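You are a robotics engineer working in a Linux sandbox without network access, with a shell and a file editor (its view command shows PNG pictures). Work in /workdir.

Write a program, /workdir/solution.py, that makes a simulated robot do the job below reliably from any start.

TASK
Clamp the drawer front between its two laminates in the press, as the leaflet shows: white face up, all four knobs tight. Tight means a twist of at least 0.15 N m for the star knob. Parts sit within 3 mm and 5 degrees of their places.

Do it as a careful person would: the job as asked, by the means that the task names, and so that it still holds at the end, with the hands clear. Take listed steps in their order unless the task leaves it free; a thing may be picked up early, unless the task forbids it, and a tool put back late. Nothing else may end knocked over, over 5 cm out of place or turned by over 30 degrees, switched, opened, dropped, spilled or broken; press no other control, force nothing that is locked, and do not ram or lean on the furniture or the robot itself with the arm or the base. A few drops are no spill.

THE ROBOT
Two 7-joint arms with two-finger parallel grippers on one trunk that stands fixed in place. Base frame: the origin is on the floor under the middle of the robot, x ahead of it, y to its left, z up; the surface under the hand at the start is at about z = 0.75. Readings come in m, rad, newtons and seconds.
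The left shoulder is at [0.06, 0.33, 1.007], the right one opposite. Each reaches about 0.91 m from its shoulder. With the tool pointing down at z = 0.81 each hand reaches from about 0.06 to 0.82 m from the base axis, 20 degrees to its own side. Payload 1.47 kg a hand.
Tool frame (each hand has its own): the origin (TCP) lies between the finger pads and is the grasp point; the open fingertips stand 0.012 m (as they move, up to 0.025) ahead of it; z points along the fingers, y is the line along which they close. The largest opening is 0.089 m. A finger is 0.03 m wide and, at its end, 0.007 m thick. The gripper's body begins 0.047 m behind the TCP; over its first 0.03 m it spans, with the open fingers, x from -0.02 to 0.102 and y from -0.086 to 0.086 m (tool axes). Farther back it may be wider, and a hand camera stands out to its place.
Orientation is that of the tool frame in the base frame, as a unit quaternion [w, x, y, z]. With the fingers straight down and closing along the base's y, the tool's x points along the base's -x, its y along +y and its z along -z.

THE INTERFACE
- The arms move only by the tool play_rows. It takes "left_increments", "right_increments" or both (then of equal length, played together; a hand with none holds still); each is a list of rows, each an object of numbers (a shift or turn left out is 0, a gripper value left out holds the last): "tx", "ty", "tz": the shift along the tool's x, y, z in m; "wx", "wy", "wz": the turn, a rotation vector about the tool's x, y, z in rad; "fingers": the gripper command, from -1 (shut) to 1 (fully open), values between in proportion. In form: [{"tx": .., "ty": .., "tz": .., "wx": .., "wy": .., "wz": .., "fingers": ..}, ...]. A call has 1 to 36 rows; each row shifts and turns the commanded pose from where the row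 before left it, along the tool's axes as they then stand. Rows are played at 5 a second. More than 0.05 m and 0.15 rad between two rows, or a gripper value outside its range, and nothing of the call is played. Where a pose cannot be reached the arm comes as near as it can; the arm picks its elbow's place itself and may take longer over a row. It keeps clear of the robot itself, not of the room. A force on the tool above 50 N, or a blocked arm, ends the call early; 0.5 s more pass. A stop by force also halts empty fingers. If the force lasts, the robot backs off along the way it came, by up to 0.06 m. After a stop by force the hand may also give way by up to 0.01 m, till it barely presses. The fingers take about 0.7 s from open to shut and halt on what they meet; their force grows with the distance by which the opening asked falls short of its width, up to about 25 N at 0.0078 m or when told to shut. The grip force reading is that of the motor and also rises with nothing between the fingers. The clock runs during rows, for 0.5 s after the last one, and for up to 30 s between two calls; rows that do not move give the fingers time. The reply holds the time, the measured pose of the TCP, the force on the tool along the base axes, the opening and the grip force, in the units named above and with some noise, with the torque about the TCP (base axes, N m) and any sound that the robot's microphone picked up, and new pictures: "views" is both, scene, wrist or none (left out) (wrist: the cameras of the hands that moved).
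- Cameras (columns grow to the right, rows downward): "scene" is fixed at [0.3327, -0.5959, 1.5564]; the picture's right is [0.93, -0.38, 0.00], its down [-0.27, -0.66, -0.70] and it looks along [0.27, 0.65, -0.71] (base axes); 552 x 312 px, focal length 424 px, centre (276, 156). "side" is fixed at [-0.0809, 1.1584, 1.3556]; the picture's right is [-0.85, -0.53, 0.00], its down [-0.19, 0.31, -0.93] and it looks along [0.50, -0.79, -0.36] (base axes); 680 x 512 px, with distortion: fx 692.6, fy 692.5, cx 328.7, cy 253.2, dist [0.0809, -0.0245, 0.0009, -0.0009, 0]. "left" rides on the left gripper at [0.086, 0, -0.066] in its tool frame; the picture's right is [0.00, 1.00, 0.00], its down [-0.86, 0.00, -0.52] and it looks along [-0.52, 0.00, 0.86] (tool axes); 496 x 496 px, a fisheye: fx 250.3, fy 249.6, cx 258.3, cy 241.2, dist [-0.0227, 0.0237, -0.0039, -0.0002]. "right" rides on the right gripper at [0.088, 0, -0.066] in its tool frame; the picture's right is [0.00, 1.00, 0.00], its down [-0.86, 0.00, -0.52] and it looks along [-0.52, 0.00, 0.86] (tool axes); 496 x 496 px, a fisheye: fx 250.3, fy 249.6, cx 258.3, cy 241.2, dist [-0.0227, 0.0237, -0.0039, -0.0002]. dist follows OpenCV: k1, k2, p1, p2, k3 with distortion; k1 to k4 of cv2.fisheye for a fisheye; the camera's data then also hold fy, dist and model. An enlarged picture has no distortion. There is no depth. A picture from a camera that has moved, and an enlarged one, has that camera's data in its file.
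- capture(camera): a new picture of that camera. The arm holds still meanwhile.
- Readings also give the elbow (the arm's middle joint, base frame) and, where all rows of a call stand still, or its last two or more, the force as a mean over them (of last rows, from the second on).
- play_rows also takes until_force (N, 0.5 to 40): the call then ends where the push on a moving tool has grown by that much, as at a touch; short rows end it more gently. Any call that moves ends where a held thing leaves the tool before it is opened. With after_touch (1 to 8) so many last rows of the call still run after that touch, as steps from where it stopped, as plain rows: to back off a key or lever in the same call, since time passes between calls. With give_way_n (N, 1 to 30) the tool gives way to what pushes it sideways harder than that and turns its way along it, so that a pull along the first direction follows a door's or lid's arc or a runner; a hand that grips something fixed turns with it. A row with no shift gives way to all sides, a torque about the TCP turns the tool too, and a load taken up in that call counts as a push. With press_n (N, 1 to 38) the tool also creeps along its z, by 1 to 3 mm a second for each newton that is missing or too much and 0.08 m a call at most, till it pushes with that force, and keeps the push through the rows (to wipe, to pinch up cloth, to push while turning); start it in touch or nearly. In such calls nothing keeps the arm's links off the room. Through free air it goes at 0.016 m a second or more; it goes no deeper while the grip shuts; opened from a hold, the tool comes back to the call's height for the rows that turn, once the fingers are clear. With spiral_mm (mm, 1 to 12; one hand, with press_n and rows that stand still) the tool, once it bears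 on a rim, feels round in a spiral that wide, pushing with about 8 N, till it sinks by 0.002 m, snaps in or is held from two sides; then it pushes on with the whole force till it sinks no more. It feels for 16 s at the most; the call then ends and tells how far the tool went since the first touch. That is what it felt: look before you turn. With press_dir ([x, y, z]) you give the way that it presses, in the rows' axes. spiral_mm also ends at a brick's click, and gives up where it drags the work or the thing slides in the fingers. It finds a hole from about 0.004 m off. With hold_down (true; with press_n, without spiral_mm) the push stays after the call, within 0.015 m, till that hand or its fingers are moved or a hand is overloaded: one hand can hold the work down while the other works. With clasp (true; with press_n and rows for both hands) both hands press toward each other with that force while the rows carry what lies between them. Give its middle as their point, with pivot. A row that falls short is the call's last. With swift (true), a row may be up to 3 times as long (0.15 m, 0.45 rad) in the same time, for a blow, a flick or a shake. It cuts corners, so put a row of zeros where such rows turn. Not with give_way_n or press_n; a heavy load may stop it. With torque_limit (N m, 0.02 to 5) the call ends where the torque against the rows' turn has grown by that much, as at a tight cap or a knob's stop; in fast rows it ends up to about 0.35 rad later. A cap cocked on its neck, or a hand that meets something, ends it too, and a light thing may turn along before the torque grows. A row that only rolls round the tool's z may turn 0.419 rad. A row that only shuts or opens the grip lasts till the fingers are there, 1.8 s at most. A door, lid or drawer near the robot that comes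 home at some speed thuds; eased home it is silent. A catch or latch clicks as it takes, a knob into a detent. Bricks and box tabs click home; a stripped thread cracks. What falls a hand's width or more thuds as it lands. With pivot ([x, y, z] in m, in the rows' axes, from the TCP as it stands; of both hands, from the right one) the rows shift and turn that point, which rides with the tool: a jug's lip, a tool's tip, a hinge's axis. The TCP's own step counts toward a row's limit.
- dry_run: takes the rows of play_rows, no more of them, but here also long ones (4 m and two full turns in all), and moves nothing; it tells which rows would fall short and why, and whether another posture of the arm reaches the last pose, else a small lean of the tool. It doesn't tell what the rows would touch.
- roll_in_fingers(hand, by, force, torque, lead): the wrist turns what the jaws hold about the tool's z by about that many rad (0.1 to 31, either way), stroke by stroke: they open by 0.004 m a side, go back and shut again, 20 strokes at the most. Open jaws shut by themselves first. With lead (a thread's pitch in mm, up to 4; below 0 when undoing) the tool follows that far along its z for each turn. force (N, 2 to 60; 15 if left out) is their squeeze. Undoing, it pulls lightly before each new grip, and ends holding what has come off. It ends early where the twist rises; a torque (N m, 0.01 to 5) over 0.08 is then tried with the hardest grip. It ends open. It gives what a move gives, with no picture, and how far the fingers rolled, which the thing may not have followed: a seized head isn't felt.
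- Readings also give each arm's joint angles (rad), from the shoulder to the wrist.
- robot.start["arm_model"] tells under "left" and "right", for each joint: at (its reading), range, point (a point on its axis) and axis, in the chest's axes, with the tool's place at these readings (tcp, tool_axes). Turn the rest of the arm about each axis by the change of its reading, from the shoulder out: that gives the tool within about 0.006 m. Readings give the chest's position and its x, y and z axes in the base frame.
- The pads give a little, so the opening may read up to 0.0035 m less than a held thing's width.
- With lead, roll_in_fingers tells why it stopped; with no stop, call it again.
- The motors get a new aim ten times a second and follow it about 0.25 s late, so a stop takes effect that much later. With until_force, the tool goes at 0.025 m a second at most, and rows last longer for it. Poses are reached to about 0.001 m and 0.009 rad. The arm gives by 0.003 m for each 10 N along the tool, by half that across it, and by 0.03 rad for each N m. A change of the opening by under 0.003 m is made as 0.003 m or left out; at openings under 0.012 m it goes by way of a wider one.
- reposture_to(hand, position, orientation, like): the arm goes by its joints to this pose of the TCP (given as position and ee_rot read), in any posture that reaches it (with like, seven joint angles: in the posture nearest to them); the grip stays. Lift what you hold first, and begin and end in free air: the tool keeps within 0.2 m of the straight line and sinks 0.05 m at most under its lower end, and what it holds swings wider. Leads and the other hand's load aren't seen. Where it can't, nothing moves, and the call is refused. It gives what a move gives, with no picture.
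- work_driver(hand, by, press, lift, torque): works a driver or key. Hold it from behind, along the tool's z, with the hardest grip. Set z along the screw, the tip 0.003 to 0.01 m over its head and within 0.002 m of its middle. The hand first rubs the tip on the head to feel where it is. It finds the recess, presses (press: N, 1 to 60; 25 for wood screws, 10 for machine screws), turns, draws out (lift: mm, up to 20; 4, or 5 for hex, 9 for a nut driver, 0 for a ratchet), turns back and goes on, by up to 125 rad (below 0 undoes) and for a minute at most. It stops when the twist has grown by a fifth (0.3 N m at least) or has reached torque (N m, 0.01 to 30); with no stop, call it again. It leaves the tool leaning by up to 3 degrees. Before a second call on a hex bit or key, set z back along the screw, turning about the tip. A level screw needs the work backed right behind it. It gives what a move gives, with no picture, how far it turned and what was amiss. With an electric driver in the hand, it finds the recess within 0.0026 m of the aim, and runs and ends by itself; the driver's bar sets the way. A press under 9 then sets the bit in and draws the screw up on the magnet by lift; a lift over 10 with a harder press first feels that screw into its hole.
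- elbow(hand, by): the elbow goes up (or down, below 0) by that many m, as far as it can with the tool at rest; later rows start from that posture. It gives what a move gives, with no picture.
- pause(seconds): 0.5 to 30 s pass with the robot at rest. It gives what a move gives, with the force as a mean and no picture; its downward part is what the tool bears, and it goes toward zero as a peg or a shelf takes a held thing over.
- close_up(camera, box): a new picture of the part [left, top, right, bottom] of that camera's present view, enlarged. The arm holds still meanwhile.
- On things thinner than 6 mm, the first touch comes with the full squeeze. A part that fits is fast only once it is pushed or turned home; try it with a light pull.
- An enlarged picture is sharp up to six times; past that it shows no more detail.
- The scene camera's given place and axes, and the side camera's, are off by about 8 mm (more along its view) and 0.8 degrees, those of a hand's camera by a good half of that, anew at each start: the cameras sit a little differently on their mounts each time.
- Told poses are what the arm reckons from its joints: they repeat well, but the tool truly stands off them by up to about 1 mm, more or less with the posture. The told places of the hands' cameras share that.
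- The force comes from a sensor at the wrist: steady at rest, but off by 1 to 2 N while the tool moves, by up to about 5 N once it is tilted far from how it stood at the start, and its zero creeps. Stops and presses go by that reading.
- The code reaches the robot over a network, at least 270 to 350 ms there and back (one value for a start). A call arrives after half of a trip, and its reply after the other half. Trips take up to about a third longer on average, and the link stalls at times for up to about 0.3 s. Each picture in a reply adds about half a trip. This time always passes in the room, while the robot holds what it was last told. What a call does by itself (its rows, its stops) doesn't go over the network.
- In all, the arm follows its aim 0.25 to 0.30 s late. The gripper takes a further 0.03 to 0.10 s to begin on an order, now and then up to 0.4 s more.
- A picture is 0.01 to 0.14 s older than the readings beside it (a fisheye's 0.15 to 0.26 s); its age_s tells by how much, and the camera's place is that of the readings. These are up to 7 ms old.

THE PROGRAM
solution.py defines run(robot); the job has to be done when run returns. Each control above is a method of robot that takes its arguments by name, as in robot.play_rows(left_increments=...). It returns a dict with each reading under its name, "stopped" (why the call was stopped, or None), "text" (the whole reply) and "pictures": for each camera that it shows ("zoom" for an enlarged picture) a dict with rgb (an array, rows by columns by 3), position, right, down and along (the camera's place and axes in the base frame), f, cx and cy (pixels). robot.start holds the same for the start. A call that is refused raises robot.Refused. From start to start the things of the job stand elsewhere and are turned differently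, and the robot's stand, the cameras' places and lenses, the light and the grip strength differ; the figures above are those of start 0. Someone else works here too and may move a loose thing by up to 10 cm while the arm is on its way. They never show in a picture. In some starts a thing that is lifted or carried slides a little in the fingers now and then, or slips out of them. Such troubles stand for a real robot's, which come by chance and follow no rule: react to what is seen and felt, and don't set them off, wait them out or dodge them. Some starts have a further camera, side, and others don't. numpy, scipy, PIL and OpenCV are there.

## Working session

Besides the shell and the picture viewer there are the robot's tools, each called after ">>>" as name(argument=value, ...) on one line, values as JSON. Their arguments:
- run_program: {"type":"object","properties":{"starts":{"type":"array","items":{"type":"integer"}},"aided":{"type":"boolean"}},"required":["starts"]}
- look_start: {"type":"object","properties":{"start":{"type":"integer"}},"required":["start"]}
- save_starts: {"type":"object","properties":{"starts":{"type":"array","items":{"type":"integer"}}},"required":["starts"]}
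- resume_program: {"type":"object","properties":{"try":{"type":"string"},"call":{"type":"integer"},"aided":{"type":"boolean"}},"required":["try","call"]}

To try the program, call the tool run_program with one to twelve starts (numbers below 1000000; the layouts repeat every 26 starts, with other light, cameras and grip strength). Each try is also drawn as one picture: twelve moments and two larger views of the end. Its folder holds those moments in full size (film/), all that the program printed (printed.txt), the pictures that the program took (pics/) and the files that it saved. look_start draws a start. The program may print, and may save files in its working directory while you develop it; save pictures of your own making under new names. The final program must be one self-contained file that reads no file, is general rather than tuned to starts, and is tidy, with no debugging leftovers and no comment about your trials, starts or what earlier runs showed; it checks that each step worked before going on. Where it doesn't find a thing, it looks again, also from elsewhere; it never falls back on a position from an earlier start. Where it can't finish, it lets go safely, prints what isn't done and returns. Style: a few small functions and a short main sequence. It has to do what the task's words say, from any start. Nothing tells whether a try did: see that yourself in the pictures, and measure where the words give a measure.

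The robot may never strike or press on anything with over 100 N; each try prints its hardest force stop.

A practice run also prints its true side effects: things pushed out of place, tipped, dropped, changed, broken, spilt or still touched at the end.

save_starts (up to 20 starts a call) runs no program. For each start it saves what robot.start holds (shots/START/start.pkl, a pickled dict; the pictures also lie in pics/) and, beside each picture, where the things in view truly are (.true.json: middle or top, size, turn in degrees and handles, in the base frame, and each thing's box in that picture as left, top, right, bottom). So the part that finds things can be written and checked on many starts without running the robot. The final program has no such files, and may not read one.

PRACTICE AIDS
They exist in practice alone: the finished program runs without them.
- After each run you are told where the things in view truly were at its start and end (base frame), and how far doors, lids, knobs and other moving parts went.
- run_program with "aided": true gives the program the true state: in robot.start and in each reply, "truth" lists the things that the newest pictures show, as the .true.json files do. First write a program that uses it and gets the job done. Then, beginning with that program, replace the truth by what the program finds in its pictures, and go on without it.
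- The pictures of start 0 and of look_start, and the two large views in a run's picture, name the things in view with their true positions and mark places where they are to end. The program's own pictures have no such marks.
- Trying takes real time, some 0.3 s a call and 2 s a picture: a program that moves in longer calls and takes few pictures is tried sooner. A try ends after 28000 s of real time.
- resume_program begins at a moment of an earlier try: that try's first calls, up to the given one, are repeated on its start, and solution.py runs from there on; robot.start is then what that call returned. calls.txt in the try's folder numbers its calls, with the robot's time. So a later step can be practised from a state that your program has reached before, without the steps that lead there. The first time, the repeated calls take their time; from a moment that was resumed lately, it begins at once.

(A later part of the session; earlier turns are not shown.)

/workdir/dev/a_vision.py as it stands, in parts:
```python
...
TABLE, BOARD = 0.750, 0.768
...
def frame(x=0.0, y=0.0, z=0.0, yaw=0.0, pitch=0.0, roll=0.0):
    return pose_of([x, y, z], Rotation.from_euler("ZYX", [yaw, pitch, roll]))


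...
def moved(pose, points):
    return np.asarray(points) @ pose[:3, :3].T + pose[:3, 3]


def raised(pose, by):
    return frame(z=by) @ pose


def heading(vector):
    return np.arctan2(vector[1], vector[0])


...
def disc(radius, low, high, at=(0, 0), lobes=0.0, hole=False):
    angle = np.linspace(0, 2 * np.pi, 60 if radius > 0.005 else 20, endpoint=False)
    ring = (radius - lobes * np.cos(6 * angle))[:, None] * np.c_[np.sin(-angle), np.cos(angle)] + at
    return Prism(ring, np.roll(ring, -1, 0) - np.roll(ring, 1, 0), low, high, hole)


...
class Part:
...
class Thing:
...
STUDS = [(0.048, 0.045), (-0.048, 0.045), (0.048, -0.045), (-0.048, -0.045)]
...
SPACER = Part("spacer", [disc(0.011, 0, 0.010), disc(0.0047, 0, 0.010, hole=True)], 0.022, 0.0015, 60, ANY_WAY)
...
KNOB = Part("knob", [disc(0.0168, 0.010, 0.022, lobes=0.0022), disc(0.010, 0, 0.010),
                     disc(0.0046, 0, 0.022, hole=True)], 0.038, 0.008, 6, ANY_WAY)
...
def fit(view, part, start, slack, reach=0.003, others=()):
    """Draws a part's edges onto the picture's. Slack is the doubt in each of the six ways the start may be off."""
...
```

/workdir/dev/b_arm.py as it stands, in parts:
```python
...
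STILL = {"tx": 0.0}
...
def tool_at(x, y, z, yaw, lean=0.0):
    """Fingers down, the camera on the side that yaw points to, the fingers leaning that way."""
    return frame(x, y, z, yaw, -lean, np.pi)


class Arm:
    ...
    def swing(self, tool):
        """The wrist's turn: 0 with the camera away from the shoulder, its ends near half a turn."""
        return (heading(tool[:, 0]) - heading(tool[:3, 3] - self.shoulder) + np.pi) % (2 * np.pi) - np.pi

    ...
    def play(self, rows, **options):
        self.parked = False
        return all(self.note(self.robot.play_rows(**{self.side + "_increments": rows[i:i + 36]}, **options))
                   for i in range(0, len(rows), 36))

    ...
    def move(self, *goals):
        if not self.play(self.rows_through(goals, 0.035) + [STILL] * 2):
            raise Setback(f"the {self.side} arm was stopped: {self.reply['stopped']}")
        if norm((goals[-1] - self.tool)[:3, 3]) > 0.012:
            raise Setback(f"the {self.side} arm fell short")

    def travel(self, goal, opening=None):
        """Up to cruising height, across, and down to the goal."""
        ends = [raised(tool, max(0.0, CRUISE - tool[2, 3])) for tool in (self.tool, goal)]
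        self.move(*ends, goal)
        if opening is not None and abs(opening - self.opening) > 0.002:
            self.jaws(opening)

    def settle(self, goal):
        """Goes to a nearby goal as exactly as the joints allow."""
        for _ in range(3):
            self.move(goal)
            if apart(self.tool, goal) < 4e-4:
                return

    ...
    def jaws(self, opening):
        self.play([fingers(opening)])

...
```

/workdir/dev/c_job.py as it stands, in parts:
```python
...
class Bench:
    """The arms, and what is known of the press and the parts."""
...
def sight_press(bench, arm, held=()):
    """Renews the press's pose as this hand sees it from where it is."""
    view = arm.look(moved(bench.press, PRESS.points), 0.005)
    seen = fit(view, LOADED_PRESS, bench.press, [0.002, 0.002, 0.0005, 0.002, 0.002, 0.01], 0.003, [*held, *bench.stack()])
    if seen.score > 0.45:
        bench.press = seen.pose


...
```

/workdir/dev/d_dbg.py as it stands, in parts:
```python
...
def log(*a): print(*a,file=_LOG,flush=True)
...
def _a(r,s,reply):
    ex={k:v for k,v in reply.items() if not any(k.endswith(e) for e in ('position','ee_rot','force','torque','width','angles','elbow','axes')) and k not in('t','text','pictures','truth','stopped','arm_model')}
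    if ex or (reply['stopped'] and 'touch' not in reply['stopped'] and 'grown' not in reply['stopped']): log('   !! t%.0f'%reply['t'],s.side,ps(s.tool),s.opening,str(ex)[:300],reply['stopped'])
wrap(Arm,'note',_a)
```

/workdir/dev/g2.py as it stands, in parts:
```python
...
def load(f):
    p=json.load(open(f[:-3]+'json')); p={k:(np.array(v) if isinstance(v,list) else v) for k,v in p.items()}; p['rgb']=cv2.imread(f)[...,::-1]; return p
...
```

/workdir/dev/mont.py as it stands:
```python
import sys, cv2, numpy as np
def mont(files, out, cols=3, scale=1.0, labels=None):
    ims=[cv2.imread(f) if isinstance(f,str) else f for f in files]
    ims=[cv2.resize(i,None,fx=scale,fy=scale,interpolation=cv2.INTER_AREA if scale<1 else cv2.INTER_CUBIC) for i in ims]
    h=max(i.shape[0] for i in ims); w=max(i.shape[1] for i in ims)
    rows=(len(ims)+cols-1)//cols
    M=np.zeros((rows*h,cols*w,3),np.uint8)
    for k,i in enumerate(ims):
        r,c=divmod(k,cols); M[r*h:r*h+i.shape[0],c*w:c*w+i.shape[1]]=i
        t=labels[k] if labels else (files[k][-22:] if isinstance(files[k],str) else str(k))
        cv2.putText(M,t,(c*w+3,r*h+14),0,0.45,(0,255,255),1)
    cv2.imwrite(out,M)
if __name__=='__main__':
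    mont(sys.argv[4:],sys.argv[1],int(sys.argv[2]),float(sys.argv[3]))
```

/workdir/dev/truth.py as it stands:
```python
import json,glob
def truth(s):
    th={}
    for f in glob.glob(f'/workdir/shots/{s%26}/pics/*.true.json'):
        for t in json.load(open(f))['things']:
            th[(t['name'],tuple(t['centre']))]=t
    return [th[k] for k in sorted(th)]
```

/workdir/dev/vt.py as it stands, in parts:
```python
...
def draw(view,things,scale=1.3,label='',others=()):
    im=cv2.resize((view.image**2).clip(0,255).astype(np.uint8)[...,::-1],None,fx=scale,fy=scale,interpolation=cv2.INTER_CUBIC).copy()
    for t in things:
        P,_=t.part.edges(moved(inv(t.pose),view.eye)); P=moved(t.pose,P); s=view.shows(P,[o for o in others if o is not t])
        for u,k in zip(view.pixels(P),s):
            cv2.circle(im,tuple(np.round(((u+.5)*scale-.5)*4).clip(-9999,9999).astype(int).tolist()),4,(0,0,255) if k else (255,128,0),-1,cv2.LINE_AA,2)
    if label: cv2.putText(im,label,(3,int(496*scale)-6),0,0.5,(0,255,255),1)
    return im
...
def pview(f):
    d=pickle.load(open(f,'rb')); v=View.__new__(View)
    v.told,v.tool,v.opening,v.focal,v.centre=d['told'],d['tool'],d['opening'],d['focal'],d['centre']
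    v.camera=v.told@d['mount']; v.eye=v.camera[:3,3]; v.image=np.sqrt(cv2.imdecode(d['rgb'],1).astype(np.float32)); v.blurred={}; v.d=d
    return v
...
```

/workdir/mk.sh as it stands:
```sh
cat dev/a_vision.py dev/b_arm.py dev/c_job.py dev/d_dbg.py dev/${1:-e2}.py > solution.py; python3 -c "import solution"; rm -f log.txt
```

```bash
cd /workdir && for s in 0 8 38 50 6; do echo "== $s"; grep -v "det review" runs/014_start$s/log.txt | cut -c1-330 | tail -$([ $s = 0 ] && echo 12 || echo 6); done
```

```text
== 0
   !! t288 left (0.5957 0.1148 0.8480 y-89.8 p-0.3 r-179.4) 0.056 {"left joints allow a turn about the tool's z of": [2.443, -4.189]} None
   settle [0.3 0.3 0.2 0.3 0.4 0.1] swing -1.19 spare 0.132 [-0.372, 0.703, 0.932, 1.724, -0.646, 1.038, -0.782]
   !! t290 left (0.5963 0.1148 0.8386 y-89.8 p-0.1 r-179.8) 0.056 {"left joints allow a turn about the tool's z of": [2.443, -4.189], 'stopped in row 6 (left hand)': "the force on the tool changed by as much as was asked; the commanded pose now lies on the row's line, as far along as the tool got"} stopped in row 6 (left hand): 
   lower insert left 6.9 xy [ 0.3 -0.3] [0.3, -0.3, 0.9] 0.056 stopped in row 6 (left hand): the force on the tool changed 
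   !! t292 left (0.5960 0.1149 0.8387 y-89.7 p-0.0 r-179.4) 0.056 {"left joints allow a turn about the tool's z of": [2.443, -4.189], 'stopped in row 3 (left hand)': "the force on the tool changed by as much as was asked; the commanded pose now lies on the row's line, as far along as the tool got"} stopped in row 3 (left hand): 
   lower insert left 7.0 xy [-0.3  0.1] [-0.1, -0.3, 1.3] 0.056 stopped in row 3 (left hand): the force on the tool changed 
   !! t293 left (0.5963 0.1145 0.8388 y-89.8 p0.1 r-179.9) 0.056 {"left joints allow a turn about the tool's z of": [2.443, -4.189], 'stopped in row 2 (left hand)': "the force on the tool changed by as much as was asked; the commanded pose now lies on the row's line, as far along as the tool got"} stopped in row 2 (left hand): t
   lower insert left 7.1 xy [ 0.3 -0.4] [0.2, -0.3, 1.3] 0.056 stopped in row 2 (left hand): the force on the tool changed 
   !! t295 left (0.5962 0.1153 0.8387 y-89.8 p0.2 r-179.5) 0.056 {"left joints allow a turn about the tool's z of": [2.443, -4.189], 'stopped in row 3 (left hand)': "the force on the tool changed by as much as was asked; the commanded pose now lies on the row's line, as far along as the tool got"} stopped in row 3 (left hand): t
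   lower insert left 7.0 xy [-0.1  0.8] [0.2, -0.1, 1.3] 0.056 stopped in row 3 (left hand): the force on the tool changed 
   !! t296 left (0.5962 0.1150 0.8387 y-89.8 p0.2 r-179.5) 0.056 {"left joints allow a turn about the tool's z of": [2.443, -4.189], 'stopped in row 3 (left hand)': "the force on the tool changed by as much as was asked; the commanded pose now lies on the row's line, as far along as the tool got"} stopped in row 3 (left hand): t
   lower insert left 7.0 xy [ 0.  -0.3] [0.0, -0.5, 1.1] 0.056 stopped in row 3 (left hand): the force on the tool changed 
== 8
   settle [-0.1  0.3  0.2 -0.2  0.1 -0.3] swing 0.10 spare 0.163 [-0.52, 0.525, 0.693, 1.885, -0.424, 0.881, 0.384]
   !! t214 left (0.6053 0.2757 0.7962 y-0.3 p-0.0 r179.8) 0.0688 {"left joints allow a turn about the tool's z of": [3.84, -3.491]} None
   lower pick left -0.6 xy [ 0.3 -0.2] [0.1, -0.2, -0.1] 0.0688 
   !! t216 left (0.6051 0.2761 0.7967 y-0.3 p0.1 r-179.9) 0.056 {"left joints allow a turn about the tool's z of": [3.84, -3.491]} None
   !! t217 left (0.6047 0.2755 0.8172 y-0.3 p0.0 r180.0) 0.056 {"left joints allow a turn about the tool's z of": [3.84, -2.967]} None
   !! t221 left (0.5975 0.1431 0.9437 y-75.0 p0.3 r179.8) 0.0468 {"left joints allow a turn about the tool's z of": [2.618, -4.014], 'stopped in row 15 (left hand)': 'the held thing left the tool; the commanded pose is now the measured one'} stopped in row 15 (left hand): the held thing left the tool; the commanded pose is now t
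== 38
   settle [-0.4 -0.7 -0.3 -0.  -0.3 -0.1] swing -0.07 spare 0.060 [2.983, -1.072, -2.361, 1.248, -1.124, 0.642, 0.665]
   !! t420 right (0.7919 -0.0817 0.7987 y14.7 p-31.7 r-179.9) 0.0348 {"right joints allow a turn about the tool's z of": [2.269, -3.665]} None
   lower pick left 0.0 xy [ 0.3 -1.8] [0.6, 0.3, -1.9] 0.0348 
   !! t422 right (0.7919 -0.0817 0.7987 y14.7 p-31.7 r-179.9) 0.0213 {"right joints allow a turn about the tool's z of": [2.269, -3.665]} None
   !! t423 right (0.7918 -0.0806 0.8190 y14.7 p-31.7 r-179.9) 0.0213 {"right joints allow a turn about the tool's z of": [2.443, -3.665]} None
   !! t426 right (0.7159 0.0881 0.9437 y29.7 p-31.4 r179.9) 0.0213 {'right hand out of reach, approached as far as the arm can': 'row 10 (row 10: joint 1 at its end (1 is at the shoulder); short by 0.017 m and 0.017 rad)', "right joints allow a turn about the tool's z of": [2.443, -3.665]} None
== 50
   settle [-0.3 -0.3 -0.1  0.  -0.2  0.2] swing -0.28 spare 0.047 [3.058, -1.117, -2.321, 1.154, -1.25, 0.78, 0.916]
   !! t383 right (0.7937 -0.0598 0.8007 y4.5 p-31.7 r-179.5) 0.0347 {"right joints allow a turn about the tool's z of": [2.094, -4.014]} None
   lower pick left -0.5 xy [0.3 0.2] [-0.3, 0.1, 0.3] 0.0347 
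   !! t384 right (0.7938 -0.0597 0.8012 y4.8 p-31.9 r179.9) 0.022 {"right joints allow a turn about the tool's z of": [2.094, -4.014]} None
   !! t386 right (0.7944 -0.0595 0.8213 y4.8 p-31.9 r179.9) 0.022 {"right joints allow a turn about the tool's z of": [2.094, -4.014]} None
   !! t389 right (0.6767 0.0710 0.9454 y1.8 p-31.4 r-179.8) 0.022 {'right hand out of reach, approached as far as the arm can': 'row 10 (row 10: joint 1 at its end (1 is at the shoulder); short by 0.029 m and 0.0 rad)', "right joints allow a turn about the tool's z of": [1.745, -4.189]} None
== 6
   fit confirm v68 spacer 0.82 [-0.4 -0.4 -0.3  0.   0.  -0. ] (0.6421 0.0697 0.8539 y-0.0 p0.1 r0.0)
PLAN t503 spacer [-0.048 -0.045  0.086] right spacer (0.5396 -0.2692 0.7500 y0.3 p0.0 r0.0) tool (0.5397 -0.2762 0.7765 y90.3 p0.0 r180.0) direct True True
   !! t536 left (0.3803 0.5005 1.0407 y16.9 p-0.3 r-179.8) 0.0328 {"left joints allow a turn about the tool's z of": [2.967, -4.538]} None
   !! t541 right (0.5402 -0.2757 0.8314 y90.4 p0.0 r-180.0) 0.0324 {"right joints allow a turn about the tool's z of": [4.363, -2.269]} None
   !! t543 right (0.5402 -0.2758 0.8315 y90.4 p0.0 r-180.0) 0.0356 {"right joints allow a turn about the tool's z of": [4.363, -2.269]} None
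   det look_again v69 spacer []
```

```bash
cd /workdir && sed -i "s/'elbow','axes')) and/'elbow','axes','z of')) and not k.startswith('stopped') and/; s/'touch' not in reply\['stopped'\] and 'grown' not in reply\['stopped'\]/'as much as' not in reply['stopped']/" dev/d_dbg.py && for s in 38 13 6; do echo == $s; grep -E "PLAN|settle" runs/014_start$s/log.txt | sed -E 's/PLAN (t[0-9]+) (.*) \[.*\] (left|right).*tool (.*) direct.*/\2 \3 \4/; s/settle .*\] swing/sw/' | paste - - - | cut -c1-230; done; python3 -c "
import pickle; s=pickle.load(open('shots/0/start.pkl','rb'))
for k in ('left','right'):
    for j in s['arm_model'][k]['joints'] if 'joints' in s['arm_model'][k] else s['arm_model'][k].items(): print(k,j)
"
```

```text
== 38
brown laminate left (0.6050 0.3762 0.7968 y-0.0 p0.0 r180.0)	   sw -0.08 spare 0.164 [-0.265, 0.422, 0.199, 1.901, -0.11, 0.826, -0.007]	   sw -1.36 spare 0.161 [-0.223, 0.424, 0.482, 1.892, -0.253, 0.874, -1.185]
drawer front left (0.6048 0.4612 0.8028 y0.0 p0.0 r180.0)	   sw -0.24 spare 0.150 [-0.363, 0.452, 0.143, 1.833, -0.08, 0.86, -0.183]	   sw -1.36 spare 0.159 [-0.218, 0.421, 0.475, 1.873, -0.229, 0.901, -1.211]
white laminate left (0.6048 0.5471 0.7968 y0.0 p0.0 r180.0)	   sw -0.38 spare 0.125 [-0.445, 0.534, 0.077, 1.714, -0.047, 0.895, -0.349]	   sw -1.37 spare 0.160 [-0.202, 0.433, 0.461, 1.871, -0.244, 0.899, -1.206]
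red block left (0.6048 0.0551 0.8038 y0.0 p0.0 r180.0)	   sw 0.47 spare 0.100 [0.25, 0.62, 0.271, 1.576, -0.182, 0.972, 0.571]	   sw -1.36 spare 0.157 [-0.201, 0.415, 0.457, 1.871, -0.223, 0.913, -1.206]
bar left (0.6599 -0.0880 0.8008 y6.3 p-21.8 r180.0)	   sw 0.72 spare 0.047 [0.625, 0.869, 0.066, 1.23, -0.431, 0.808, 1.03]	   sw 0.13 spare 0.247 [0.096, 0.077, 0.044, 2.25, -0.129, 0.443, 0.244]
bar left (0.6047 -0.0168 0.7970 y0.0 p0.0 r180.0)	   sw 0.57 spare 0.066 [0.431, 0.749, 0.19, 1.367, -0.148, 1.04, 0.651]	   sw 0.29 spare 0.135 [0.168, 0.342, 0.138, 1.768, -0.052, 1.03, 0.328]
spacer right (0.7916 -0.0790 0.7987 y14.6 p-31.5 r180.0)	   sw -0.07 spare 0.060 [2.983, -1.072, -2.361, 1.248, -1.124, 0.642, 0.665]	
== 13
brown laminate left (0.6052 0.2754 0.7968 y0.0 p0.0 r180.0)	   sw 0.10 spare 0.163 [-0.503, 0.518, 0.675, 1.883, -0.407, 0.878, 0.368]	   sw -1.19 spare 0.132 [-0.372, 0.707, 0.934, 1.714, -0.641, 1.056, -0.785]
drawer front left (0.6050 0.3609 0.8028 y0.0 p0.0 r180.0)	   sw -0.06 spare 0.164 [-0.635, 0.492, 0.649, 1.887, -0.384, 0.888, 0.204]	   sw -1.20 spare 0.131 [-0.379, 0.695, 0.934, 1.714, -0.609, 1.051, -0.817]
white laminate left (0.6050 0.4471 0.7968 y0.0 p0.0 r180.0)	   sw -0.21 spare 0.153 [-0.738, 0.525, 0.597, 1.845, -0.372, 0.881, 0.031]	   sw -1.18 spare 0.130 [-0.358, 0.693, 0.915, 1.717, -0.625, 1.049, -0.798]
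red block left (0.6048 -0.0454 0.8038 y0.0 p0.0 r180.0)	   sw 0.60 spare 0.049 [0.234, 0.89, 0.595, 1.227, -0.492, 1.171, 0.841]	   sw -1.19 spare 0.131 [-0.347, 0.661, 0.895, 1.721, -0.585, 1.04, -0.82]
bar left (0.6079 -0.1167 0.7995 y-0.0 p-11.5 r180.0)	   sw 0.69 spare 0.043 [0.414, 0.925, 0.51, 1.18, -0.63, 1.03, 1.023]	   sw 0.31 spare 0.178 [-0.258, 0.284, 0.627, 1.957, -0.33, 0.787, 0.55]
bar right (0.6050 -0.1706 0.7970 y-0.0 p0.0 r180.0)	   sw -0.29 spare 0.142 [1.021, 0.689, -0.888, 1.766, 0.63, 0.998, -0.115]	   sw -0.64 spare 0.030 [1.068, 0.918, -0.81, 1.058, 0.621, 1.389, 0.368]
spacer right (0.7480 -0.1778 0.7983 y14.8 p-21.8 r180.0)	   sw 0.04 spare 0.097 [0.747, 0.855, -0.695, 1.51, 0.824, 0.653, -0.517]	   sw 0.08 spare 0.033 [1.033, 0.911, -0.607, 1.098, 0.642, 0.908, -0.391]
spacer right (0.7291 -0.2446 0.7945 y-0.2 p0.0 r180.0)	   sw -0.12 spare 0.037 [0.555, 1.012, -0.766, 1.131, 0.667, 1.237, -0.169]	   sw -0.00 spare 0.009 [1.072, 0.983, -0.651, 0.848, 0.527, 1.456, -0.192]
spacer right (0.6760 -0.2877 0.7790 y-74.6 p-11.5 r180.0)	   sw -1.38 spare 0.103 [0.892, 1.002, -1.061, 1.555, 0.744, 1.042, 1.018]	   sw -0.08 spare 0.039 [1.014, 0.864, -0.695, 1.155, 0.564, 1.094, -0.173]
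spacer right (0.4339 -0.2668 0.7765 y15.2 p0.0 r180.0)	   sw 0.09 spare 0.332 [1.606, -0.068, -1.45, 2.564, -0.113, 0.593, -0.01]	   sw 0.10 spare 0.063 [1.229, 0.773, -0.831, 1.332, 0.572, 1.286, -0.408]
knob left (0.7274 0.0084 0.8026 y-30.5 p-11.5 r180.0)	   sw -0.07 spare 0.020 [0.206, 1.03, 0.469, 0.981, -0.45, 1.018, 0.106]	   sw 0.03 spare 0.132 [-0.173, 0.435, 0.536, 1.735, -0.3, 0.859, 0.222]
knob left (0.7282 0.0810 0.8026 y14.3 p-11.5 r180.0)	   sw 0.62 spare 0.038 [0.204, 0.901, 0.309, 1.154, -0.433, 0.99, 0.864]	   sw 0.08 spare 0.220 [-0.175, 0.108, 0.525, 2.136, -0.101, 0.724, 0.155]
knob left (0.7253 0.2201 0.8001 y-74.8 p0.0 r180.0)	   sw -1.14 spare 0.038 [-0.106, 0.902, 0.454, 1.155, -0.38, 1.161, -0.963]	   sw -0.10 spare 0.055 [0.147, 0.679, 0.407, 1.281, -0.265, 1.248, 0.045]
knob left (0.7233 0.1568 0.8001 y-75.0 p0.0 r180.0)	   sw -1.05 spare 0.026 [-0.003, 0.969, 0.482, 1.044, -0.421, 1.222, -0.869]	   sw -0.03 spare 0.145 [0.066, 0.337, 0.476, 1.803, -0.18, 1.049, 0.089]
== 6
brown laminate left (0.6049 0.2754 0.7968 y-0.1 p0.0 r180.0)	   sw 0.10 spare 0.163 [-0.482, 0.513, 0.654, 1.883, -0.405, 0.881, 0.38]	   sw -1.19 spare 0.133 [-0.368, 0.702, 0.929, 1.712, -0.627, 1.056, -0.799]
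drawer front left (0.6049 0.3609 0.8028 y-0.0 p0.0 r180.0)	   sw -0.06 spare 0.164 [-0.635, 0.492, 0.648, 1.885, -0.374, 0.89, 0.197]	   sw -1.19 spare 0.131 [-0.368, 0.689, 0.932, 1.716, -0.623, 1.063, -0.806]
white laminate left (0.6049 0.4470 0.7968 y-0.0 p0.0 r180.0)	   sw -0.21 spare 0.154 [-0.752, 0.534, 0.618, 1.833, -0.389, 0.902, 0.052]	   sw -1.19 spare 0.132 [-0.361, 0.696, 0.916, 1.717, -0.618, 1.047, -0.806]
red block left (0.6046 -0.0444 0.8038 y0.2 p0.0 r180.0)	   sw 0.60 spare 0.050 [0.234, 0.881, 0.59, 1.239, -0.492, 1.159, 0.843]	   sw -1.19 spare 0.131 [-0.356, 0.686, 0.915, 1.703, -0.602, 1.063, -0.822]
bar left (0.6078 -0.1168 0.7995 y0.3 p-11.5 r180.0)	   sw 0.68 spare 0.043 [0.407, 0.922, 0.515, 1.189, -0.634, 1.021, 1.023]	   sw 0.31 spare 0.178 [-0.264, 0.288, 0.634, 1.953, -0.33, 0.789, 0.546]
bar right (0.6051 -0.1710 0.7970 y0.3 p0.0 r180.0)	   sw -0.28 spare 0.144 [1.019, 0.681, -0.883, 1.773, 0.623, 0.991, -0.115]	   sw -0.64 spare 0.030 [1.066, 0.899, -0.782, 1.075, 0.586, 1.37, 0.38]
spacer right (0.7872 -0.2246 0.7983 y15.4 p-21.8 r180.0)	   sw 0.11 spare 0.067 [0.602, 0.956, -0.702, 1.323, 0.876, 0.757, -0.585]	   sw 0.09 spare 0.033 [1.044, 0.916, -0.627, 1.1, 0.661, 0.908, -0.387]
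spacer right (0.6734 -0.2320 0.7945 y15.5 p0.0 r180.0)	   sw 0.10 spare 0.091 [0.73, 0.822, -0.792, 1.496, 0.635, 1.093, -0.463]	   sw -0.00 spare 0.011 [1.075, 0.974, -0.646, 0.86, 0.522, 1.447, -0.185]
spacer right (0.7375 -0.2840 0.7765 y85.2 p0.0 r180.0)	   sw 1.31 spare 0.035 [0.417, 0.995, -0.609, 1.129, 0.55, 1.168, -1.557]	spacer left (0.4173 0.0611 0.7768 y-30.0 p0.0 r180.0)
   sw 0.10 spare 0.265 [-0.147, 0.251, 0.766, 2.311, -0.29, 0.668, 0.318]	   sw -0.10 spare 0.054 [0.009, 0.744, 0.639, 1.269, -0.436, 1.285, 0.122]	spacer right (0.5397 -0.2762 0.7765 y90.3 p0.0 r180.0)
left ('at', [1.26746, -0.37071, -0.83043, 2.08305, -0.27943, 1.32139, -2.59932])
left ('range', [[-3.05433, 3.05433], [-2.02458, 2.05949], [-3.05433, 3.05433], [-0.05236, 3.15905], [-3.05433, 3.05433], [-1.65806, 3.10669], [-3.05433, 3.05433]])
left ('point', [[0.06, 0.33, 0.0], [0.06, 0.33, 0.0], [0.0283, 0.4313, 0.2731], [0.0751, 0.4114, 0.2859], [0.3863, 0.249, 0.2746], [0.3863, 0.249, 0.2746], [0.4516, 0.2096, 0.1779]])
left ('axis', [[0.0, 0.0, -1.0], [0.9543, 0.2987, 0.0], [0.1082, -0.3458, -0.9321], [0.4383, 0.8581, -0.2674], [-0.8308, 0.5003, 0.2439], [0.5159, 0.8567, 0.0], [-0.0026, 0.0016, 1.0]])
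left ('slides', [False, False, False, False, False, False, False])
left ('tcp', [0.452, 0.2093, 0.0281])
left ('tool_axes', [[-1.0, -0.0002, -0.0026], [-0.0002, 1.0, -0.0016], [0.0026, -0.0016, -1.0]])
right ('at', [1.37392, -0.59533, -0.83985, 2.22809, -0.44052, 1.35944, -2.41309])
right ('range', [[-3.05433, 3.05433], [-2.02458, 2.05949], [-3.05433, 3.05433], [-0.05236, 3.15905], [-3.05433, 3.05433], [-1.65806, 3.10669], [-3.05433, 3.05433]])
right ('point', [[0.06, -0.33, 0.0], [0.06, -0.33, 0.0], [0.0279, -0.4911, 0.2426], [0.0719, -0.4703, 0.2622], [0.3551, -0.2627, 0.259], [0.3551, -0.2627, 0.259], [0.4118, -0.2121, 0.162]])
right ('axis', [[0.0, 0.0, 1.0], [-0.9807, 0.1956, 0.0], [-0.1097, -0.55, 0.828], [-0.5341, 0.7351, 0.4175], [0.7306, 0.6499, -0.2095], [-0.6645, 0.7473, 0.0007], [-0.0002, 0.0007, -1.0]])
right ('slides', [False, False, False, False, False, False, False])
right ('tcp', [0.4118, -0.212, 0.0122])
right ('tool_axes', [[-1.0, 0.0016, 0.0002], [0.0016, 1.0, 0.0007], [-0.0002, 0.0007, -1.0]])
```

View /workdir/runs/014_start8/film.png

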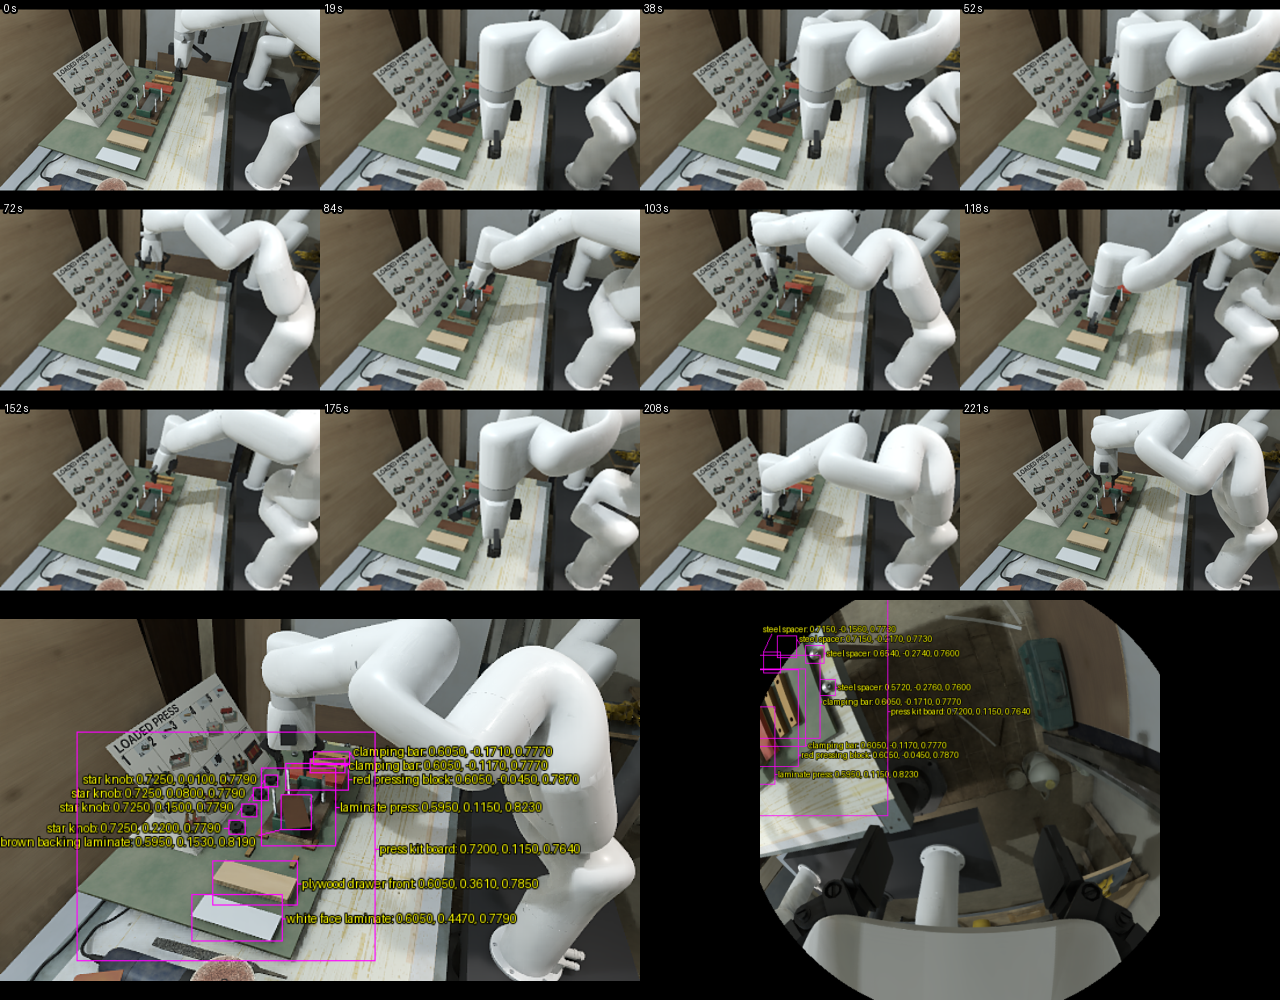

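```bash
cd /workdir && for s in 0 6 13 38 50; do echo == $s; grep -E "in_hand|lower insert|confirm|SPIRAL|set_down" runs/014_start$s/log.txt | sed -E 's/ +fit in_hand v[0-9]+/\nH/; s/ +fit confirm v[0-9]+ [a-z ]+/ C /; s/\] \(.*/]/; s/ +lower (insert|set_down) left ([-0-9.]+) .*/ L\2/' | tr -d '\r' | awk 'BEGIN{ORS=""} /^$/{print "\n"; next} {print $0}' | tr -s ' '; echo; done; grep "det review" runs/014_start6/log.txt | grep -i edge
```

```text
== 0

H brown laminate 0.78 [ 0.4 -0.1 0.3 -0.3 -0.5 0. ] L6.0 C 0.79 [0.2 0.3 0.8 0.1 0.3 0.2]
H drawer front 0.81 [ 0.4 0.2 0.6 0. 0.3 -0.1] L2.5 C 0.88 [-0.5 0.6 -0.1 0.1 -0.3 -0.1]
H white laminate 0.86 [ 0.5 -0.1 1.6 -0.4 -0. 0.1] L6.9 L7.0 L7.1 L7.0 L7.0
== 6

H brown laminate 0.66 [0.1 0.1 0.2 0.1 0.5 0.1] L4.7 C 0.77 [ 0.7 -0. 0.5 -0. 0.3 -0.4]
H drawer front 0.85 [0.3 0.8 0.6 0.1 0.1 0.3] L2.2 C 0.89 [ 0.4 -0.2 0.2 0. 0.3 -0.1]
H white laminate 0.90 [0. 0.2 0.5 0.2 0.5 0.1] L4.8 C 0.92 [ 0. -0.1 0.5 0. 0.1 -0. ]
H red block 0.79 [-0.6 -0.3 0.1 0.1 0.7 -0. ] L2.5 C 0.88 [-0.1 0.9 0. 0. 0.1 0. ]
H bar 0.84 [ 0.4 0.1 0. -0. -0.1 0. ] L2.0 C 0.80 [ 0.6 0.1 -0.4 0. 0. -0.1]
H bar 0.86 [-0. -0.1 0.4 0.2 0.4 0.2] L1.5 C 0.81 [ 0.9 -0. -0.2 0. 0.1 -0.3]
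H spacer 0.87 [-0.3 -0.9 -0.2 -0.2 0.1 0. ] L1.0 C 0.89 [ 0. 1.1 -0.2 -0.1 0. -0. ]
H spacer 0.75 [ 0. -0.6 -0.5 0.1 -0.6 -0. ] L0.8 C 0.88 [ 1.2 0.5 -0.3 -0. 0.1 -0. ] L2.2
H spacer 0.77 [-0.2 0. -0.8 -0.5 -0.7 -0. ] L0.5 C 0.82 [-0.4 -0.4 -0.3 0. 0. -0. ]
== 13

H brown laminate 0.82 [ 0.4 -0.3 0.4 -0.1 0. -0.2] L5.3 C 0.79 [0.7 0.7 0.9 0. 0.5 0.2]
H drawer front 0.76 [-0. -0.6 0.7 0.3 1.3 0.5] L3.2 C 0.88 [ 0.2 0.1 0. 0.1 0.1 -0.4]
H white laminate 0.90 [ 0.5 -0.1 0.4 0.3 -0.1 -0.2] L5.0 C 0.92 [-0.1 0.7 0.6 -0. 0.2 0.1]
H red block 0.86 [ 0. -0.4 -0.6 -0.2 0.1 -0.2] L2.0 C 0.89 [-0. 0.5 0.3 0. 0.3 0.5]
H bar 0.83 [ 1.1 -0.2 -0.2 -0. -0. 0. ] L2.2 C 0.84 [-0.2 0.9 -0. -0. 0. 0.1]
H bar 0.86 [-0.5 0.1 0.4 -0. 0.3 0. ] L2.8 C 0.80 [ 0.2 1. 0.2 -0. 0.1 -0.2]
H spacer 0.85 [ 0.4 0.4 -0.4 -0.1 0.2 -0. ] L1.2 C 0.85 [-0.3 0.2 -0.1 -0. -0. -0.1]
H spacer 0.75 [-0.7 0.1 -0.5 0.1 -0.7 -0. ] L1.1 C 0.85 [ 0.2 -0.9 -0.2 -0. 0.1 0. ]
H spacer 0.81 [ 0. 1. 0. 0.3 0.1 -0. ] L1.0 C 0.90 [ 0.5 -0.6 -0.1 0. 0. 0. ]
H spacer 0.75 [-0.7 0.4 -0.3 0.1 -0.5 0. ] L24.8 SPIRAL None ['the right tool went since the first touch: [-0.0009, -0.0032, -0.0017]'] C 0.83 [-0. -2.1 -0.1 -0. 0. -0. ]
H knob 0.82 [-0.3 0. -0. -0.5 -0.2 -0.4] L2.5 C 0.78 [ 0.3 0.3 -0.1 -0.1 -0.1 0. ]
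H knob 0.87 [ 0.4 -0.2 0.1 0.1 -0.4 0.1] L2.0 C 0.87 [-0.6 0.3 -0.1 -0. -0.2 0.2]
H knob 0.81 [-0.3 -0.7 -0.4 -0.3 0.3 0.2] L2.5 C 0.83 [ 0. 0.4 0. -0.1 0.1 -0.2]
H knob 0.83 [-0.4 0.4 0.5 -0.1 0.1 0.1] L8.5 SPIRAL stopped in row 5 (left hand): it sank and bears again, or is held from two sides; the commanded pose is now the measured one ['the left tool went since the first touch: [-0.0016, 0.0006, -0.0071]'] C 0.86 [ 0.3 1. -0. -0.2 0.1 -0.2]
== 38

H brown laminate 0.84 [-0.5 0.5 -0.2 -0.2 -0.2 -0. ] L4.3 C 0.78 [ 0.4 -0.5 0.6 -0. 0.3 -0.3]
H drawer front 0.79 [-0.2 -0.1 0. 0.2 0.2 0.2] L2.1 C 0.89 [-0.1 0.5 -0. -0. -0. 0.1]
H white laminate 0.91 [ 0.9 0.3 0.1 0.2 -0. 0.3] L4.5 C 0.91 [-0. 0.6 0.5 0.1 0.1 -0. ]
H red block 0.83 [-0.2 0.4 -0.1 0.4 0.2 -0.1] L1.7 C 0.88 [ 0.3 0.5 0.1 -0. 0. 0.1]
H bar 0.87 [-0. 0.1 0.3 -0. -0.1 -0.1] L2.0 C 0.81 [ 0. -0.5 -0.1 0. -0.1 0. ]
H bar 0.85 [-0.1 -0.1 -0. 0. 0.1 0. ] L2.0 C 0.80 [ 0.7 0.1 -0.3 0. 0. -0.3]
== 50

H brown laminate 0.79 [ 0. 0.3 -0.1 0. -0.1 -0.1] L4.3 C 0.78 [ 0.6 -0. 0.7 -0. 0.3 0.1]
H drawer front 0.85 [ 0.4 -0.2 0.9 0.4 -0.3 -0. ] L2.2 C 0.88 [-0.2 0.8 0.2 -0. -0. -0.1]
H white laminate 0.91 [-0.5 0.2 0.6 -0.1 0.1 -0.1] L5.0 C 0.92 [ 0.1 -0. 0.4 -0. -0. 0.2]
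H red block 0.82 [-0.1 -0. 0.6 0.4 0.3 -0.1] L2.0 C 0.87 [ 0.1 0.1 0. -0. 0. 0.4]
H bar 0.86 [-0.5 0. 0.4 -0. 0.2 0. ] L1.6 C 0.83 [ 1.2 -0.4 -0.3 0. 0. 0.3]
   det review v55 spacer on edge ['0.43(0.7384 -0.2731 0.7500 y85.2']
```

```bash
cd /workdir && cat > dev/s1.py <<'E'
from vt import *
# show views: run n n n ...
ims=[]
for a in sys.argv[1:]:
    r,n=a.split(':'); v=pview('runs/%s/v%03d.pkl'%(r,int(n))); ims.append(draw(v,[],0.9,a+' '+v.d['by']))
mont(ims,'v/m1.png',min(4,len(ims)),1)
E
grep -E "PLAN|sight_press|in_hand|confirm" runs/014_start13/log.txt | sed -n '33,56p' | cut -c1-140; python3 dev/s1.py 014_start6:69 014_start6:55 014_start13:66 014_start13:67
```

```text
PLAN t463 spacer [ 0.048 -0.045  0.086] right spacer (0.6753 -0.2850 0.7500 y0.4 p0.0 r0.0) tool (0.6760 -0.2877 0.7790 y-74.6 p-11.5 r180.0
   fit in_hand v62 spacer 0.81 [ 0.   1.   0.   0.3  0.1 -0. ] (0.6420 0.0708 0.8950 y105.1 p-0.1 r0.2)
   fit sight_press v63 press without its bed 0.52 [-0.5  0.1  0.1  0.   0.  -0.2] (0.5947 0.1158 0.7682 y-0.1 p0.0 r0.0)
   fit confirm v64 spacer 0.90 [ 0.5 -0.6 -0.1  0.   0.   0. ] (0.6431 0.0712 0.8540 y104.9 p0.0 r0.0)
PLAN t500 spacer [-0.048 -0.045  0.086] right spacer (0.4339 -0.2668 0.7500 y0.2 p0.0 r0.0) tool (0.4339 -0.2668 0.7765 y15.2 p0.0 r180.0) d
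   fit in_hand v66 spacer 0.75 [-0.7  0.4 -0.3  0.1 -0.5  0. ] (0.5465 0.0703 0.8925 y29.8 p-0.6 r0.2)
   fit sight_press v67 press without its bed 0.38 [ 0.6 -0.1 -0.1  0.  -0.   0.1] (0.5953 0.1156 0.7681 y-0.0 p0.0 r0.0)
   fit confirm v68 spacer 0.83 [-0.  -2.1 -0.1 -0.   0.  -0. ] (0.5477 0.0690 0.8541 y29.8 p0.1 r0.0)
PLAN t373 knob [0.048 0.045 0.102] left knob (0.7248 0.0099 0.7680 y29.5 p0.0 r0.0) tool (0.7274 0.0084 0.8026 y-30.5 p-11.5 r180.0) direct 
   fit in_hand v70 knob 0.82 [-0.3  0.  -0.  -0.5 -0.2 -0.4] (0.6426 0.1606 0.8943 y44.3 p-0.1 r-0.5)
   fit sight_press v71 press without its bed 0.58 [-0.4 -1.9 -0.   0.   0.   0.4] (0.5944 0.1139 0.7682 y0.3 p0.0 r0.0)
   fit confirm v72 knob 0.78 [ 0.3  0.3 -0.1 -0.1 -0.1  0. ] (0.6423 0.1595 0.8700 y45.3 p-0.1 r-0.1)
PLAN t591 knob [-0.048  0.045  0.102] left knob (0.7252 0.0802 0.7680 y29.3 p0.0 r0.0) tool (0.7282 0.0810 0.8026 y14.3 p-11.5 r180.0) direc
   fit in_hand v74 knob 0.87 [ 0.4 -0.2  0.1  0.1 -0.4  0.1] (0.5466 0.1577 0.8944 y0.4 p-0.3 r0.1)
   fit sight_press v75 press without its bed 0.52 [ 0.6  0.5  0.   0.  -0.  -0. ] (0.5950 0.1144 0.7682 y0.2 p0.0 r0.0)
   fit confirm v76 knob 0.87 [-0.6  0.3 -0.1 -0.  -0.2  0.2] (0.5462 0.1594 0.8702 y0.4 p-0.1 r0.0)
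PLAN t618 knob [ 0.048 -0.045  0.102] left knob (0.7253 0.2201 0.7680 y30.2 p0.0 r0.0) tool (0.7253 0.2201 0.8001 y-74.8 p0.0 r180.0) direct
   fit in_hand v78 knob 0.81 [-0.3 -0.7 -0.4 -0.3  0.3  0.2] (0.6440 0.0691 0.8943 y75.3 p0.3 r-0.3)
   fit sight_press v79 press without its bed 0.64 [-0.4  0.3 -0.   0.   0.   0. ] (0.5945 0.1147 0.7682 y0.3 p0.1 r0.0)
   fit confirm v80 knob 0.83 [ 0.   0.4  0.  -0.1  0.1 -0.2] (0.6424 0.0700 0.8701 y75.0 p0.1 r-0.1)
PLAN t652 knob [-0.048 -0.045  0.102] left knob (0.7251 0.1500 0.7680 y30.0 p0.0 r0.0) tool (0.7233 0.1568 0.8001 y-75.0 p0.0 r180.0) direct
   fit in_hand v82 knob 0.83 [-0.4  0.4  0.5 -0.1  0.1  0.1] (0.5461 0.0697 0.8945 y75.3 p0.3 r-0.0)
   fit sight_press v83 press without its bed 0.54 [ 0.2  0.3  0.1  0.  -0.   0.1] (0.5947 0.1150 0.7682 y0.3 p0.0 r0.1)
   fit confirm v84 knob 0.86 [ 0.3  1.  -0.  -0.2  0.1 -0.2] (0.5462 0.0702 0.8702 y75.2 p0.0 r-0.1)
```

View /workdir/v/m1.png

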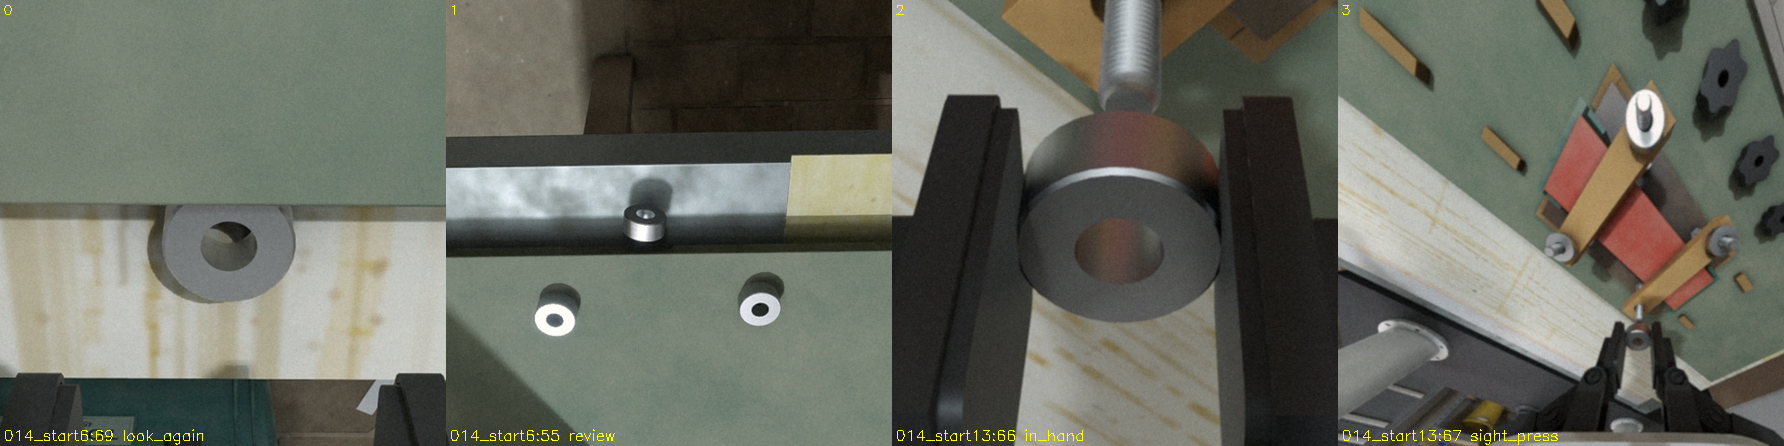

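```bash
cd /workdir && cat > dev/s2.py <<'E'
from vt import *
import re
STUD=Part('stud',[disc(0.004,-0.024,-0.0008)])
ims=[]
for run in ('014_start13','014_start6'):
    L=open(f'runs/{run}/log.txt').read()
    for m in re.finditer(r'fit in_hand v(\d+) (spacer|knob) .*\((\S+) (\S+) (\S+) y(\S+) p(\S+) r(\S+)\)\n.*sight_press.*\((\S+) (\S+) (\S+) y',L):
        v=pview('runs/%s/v%03d.pkl'%(run,int(m[1]))); x=[float(a) for a in m.groups()[2:]]
        held=Thing(SPACER if m[2]=='spacer' else KNOB,frame(*x[:3],*np.radians(x[3:6])))
        at=min(STUDS,key=lambda a:norm(np.add(a,x[6:8])-x[:2])); st=frame(*np.add(at,x[6:8]),0.878)
        t=fit(v,STUD,st,[.002,.002,.0003,.002,.002,.002],0.002,[held])
        print(run,m[1],m[2],'%.2f'%t.score,(t.pose-st)[:3,3]*1e3)
        ims.append(draw(v,[t,held],0.8,m[1],[held]))
mont(ims[:8],'v/m1.png',4,1)
E
python3 dev/s2.py
```

```text
014_start13 54 spacer 0.87 [ 1.4695  0.8021 -0.0109]
014_start13 58 spacer 0.48 [ 1.0295  0.7515 -0.0107]
014_start13 62 spacer 0.64 [ 1.0249 -0.0706  0.006 ]
014_start13 66 spacer 0.56 [0.29   0.2497 0.0011]
014_start13 70 knob 0.56 [0.3469 0.251  0.0036]
014_start13 74 knob 0.33 [-0.1661 -0.3224  0.0074]
014_start13 78 knob 0.46 [-1.4371  0.9881  0.0342]
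014_start13 82 knob 0.46 [-1.8996  0.3539  0.0331]
014_start6 57 spacer 0.80 [ 1.0217  1.0575 -0.0024]
014_start6 61 spacer 0.76 [-0.3215 -0.9077  0.0342]
014_start6 66 spacer 0.72 [ 0.5486 -0.4117 -0.0088]
```

View /workdir/v/m1.png

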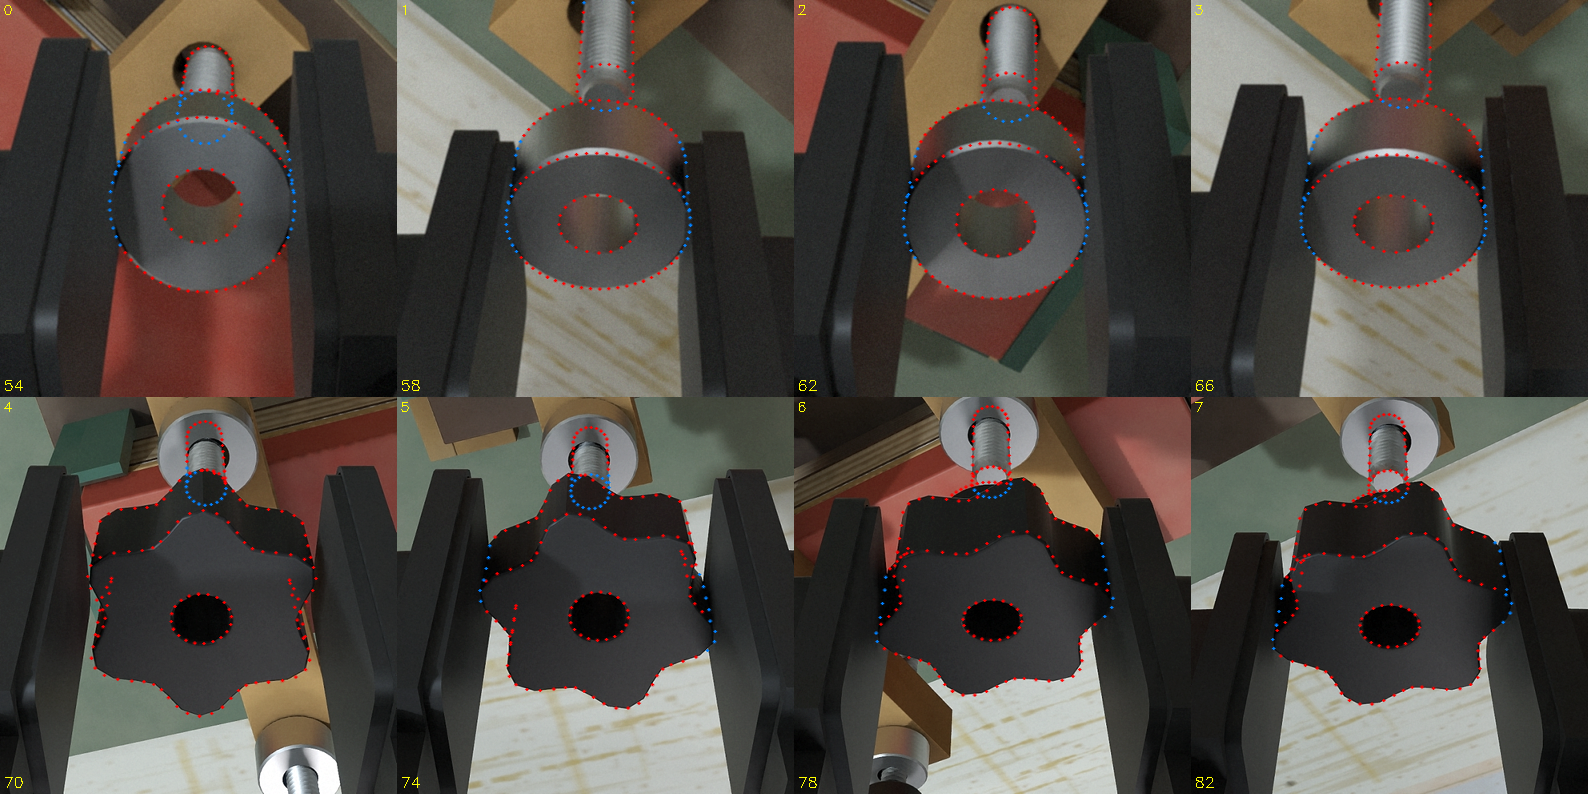

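```bash
cd /workdir && tail -3 runs/014_start13/calls.txt | cut -c1-200; cat > dev/e4.py <<'E'
def run(robot):
    st=robot.start; 
    try:
        st0=_pk.load(open('/workdir/shots/13/start.pkl','rb')); print('file ok')
    except Exception as e: print('no file',e); return
    st['pictures']=st0['pictures']
    bench=Bench(robot); arm=bench.arms[0]
    P=frame(0.5946,0.1148,BOARD)
    def tq(): return 'T %.3f F %s w %.4f z %.4f sw %.2f t%.0f %s'%(arm.reply['left_ft_torque'][2],arm.reply['left_force'],arm.opening,arm.tool[2,3],arm.swing(arm.tool),arm.reply['t'],(arm.reply['stopped'] or '')[:60])
    for k in (3,0):
        c=moved(P,[*STUDS[k],0]); out=heading(c-arm.shoulder); z=0.870+0.008+0.024
        arm.travel(tool_at(*c[:2],z+0.035,out+2.6),0.050)
        for n in range(9):
            arm.settle(tool_at(*c[:2],z-0.001*min(n,6),out+2.6))
            arm.jaws(0.029); a=tq()
            ok=arm.play([{'tz':0.0006}]+[{'wz':0.4}]*13,torque_limit=0.1)
            print(k,n,a,'|',tq())
            if not ok: break
            arm.jaws(0.050)
            arm.play([{'wz':-0.4}]*13)
        arm.play([STILL]*3); print('  rest',tq())
        arm.jaws(0.050);arm.play([STILL]*3); print('  open',tq())
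        arm.settle(tool_at(*c[:2],z-0.006,out+1.5)); arm.jaws(0.029);arm.play([STILL]*3);print('  shut',tq())
        for i in range(14):
            arm.play([{'wz':0.05}]*2+[STILL]*3); print('  step',tq())
            if abs(arm.reply['left_ft_torque'][2])>0.4: break
        arm.jaws(0.050);arm.play([STILL]*3); print('  open',tq())
        arm.move(raised(arm.tool,0.04))
E
sh mk.sh e4
```

```text
314 681.0 s play_rows
315 682.7 s play_rows
316 683.1 s close_up
```

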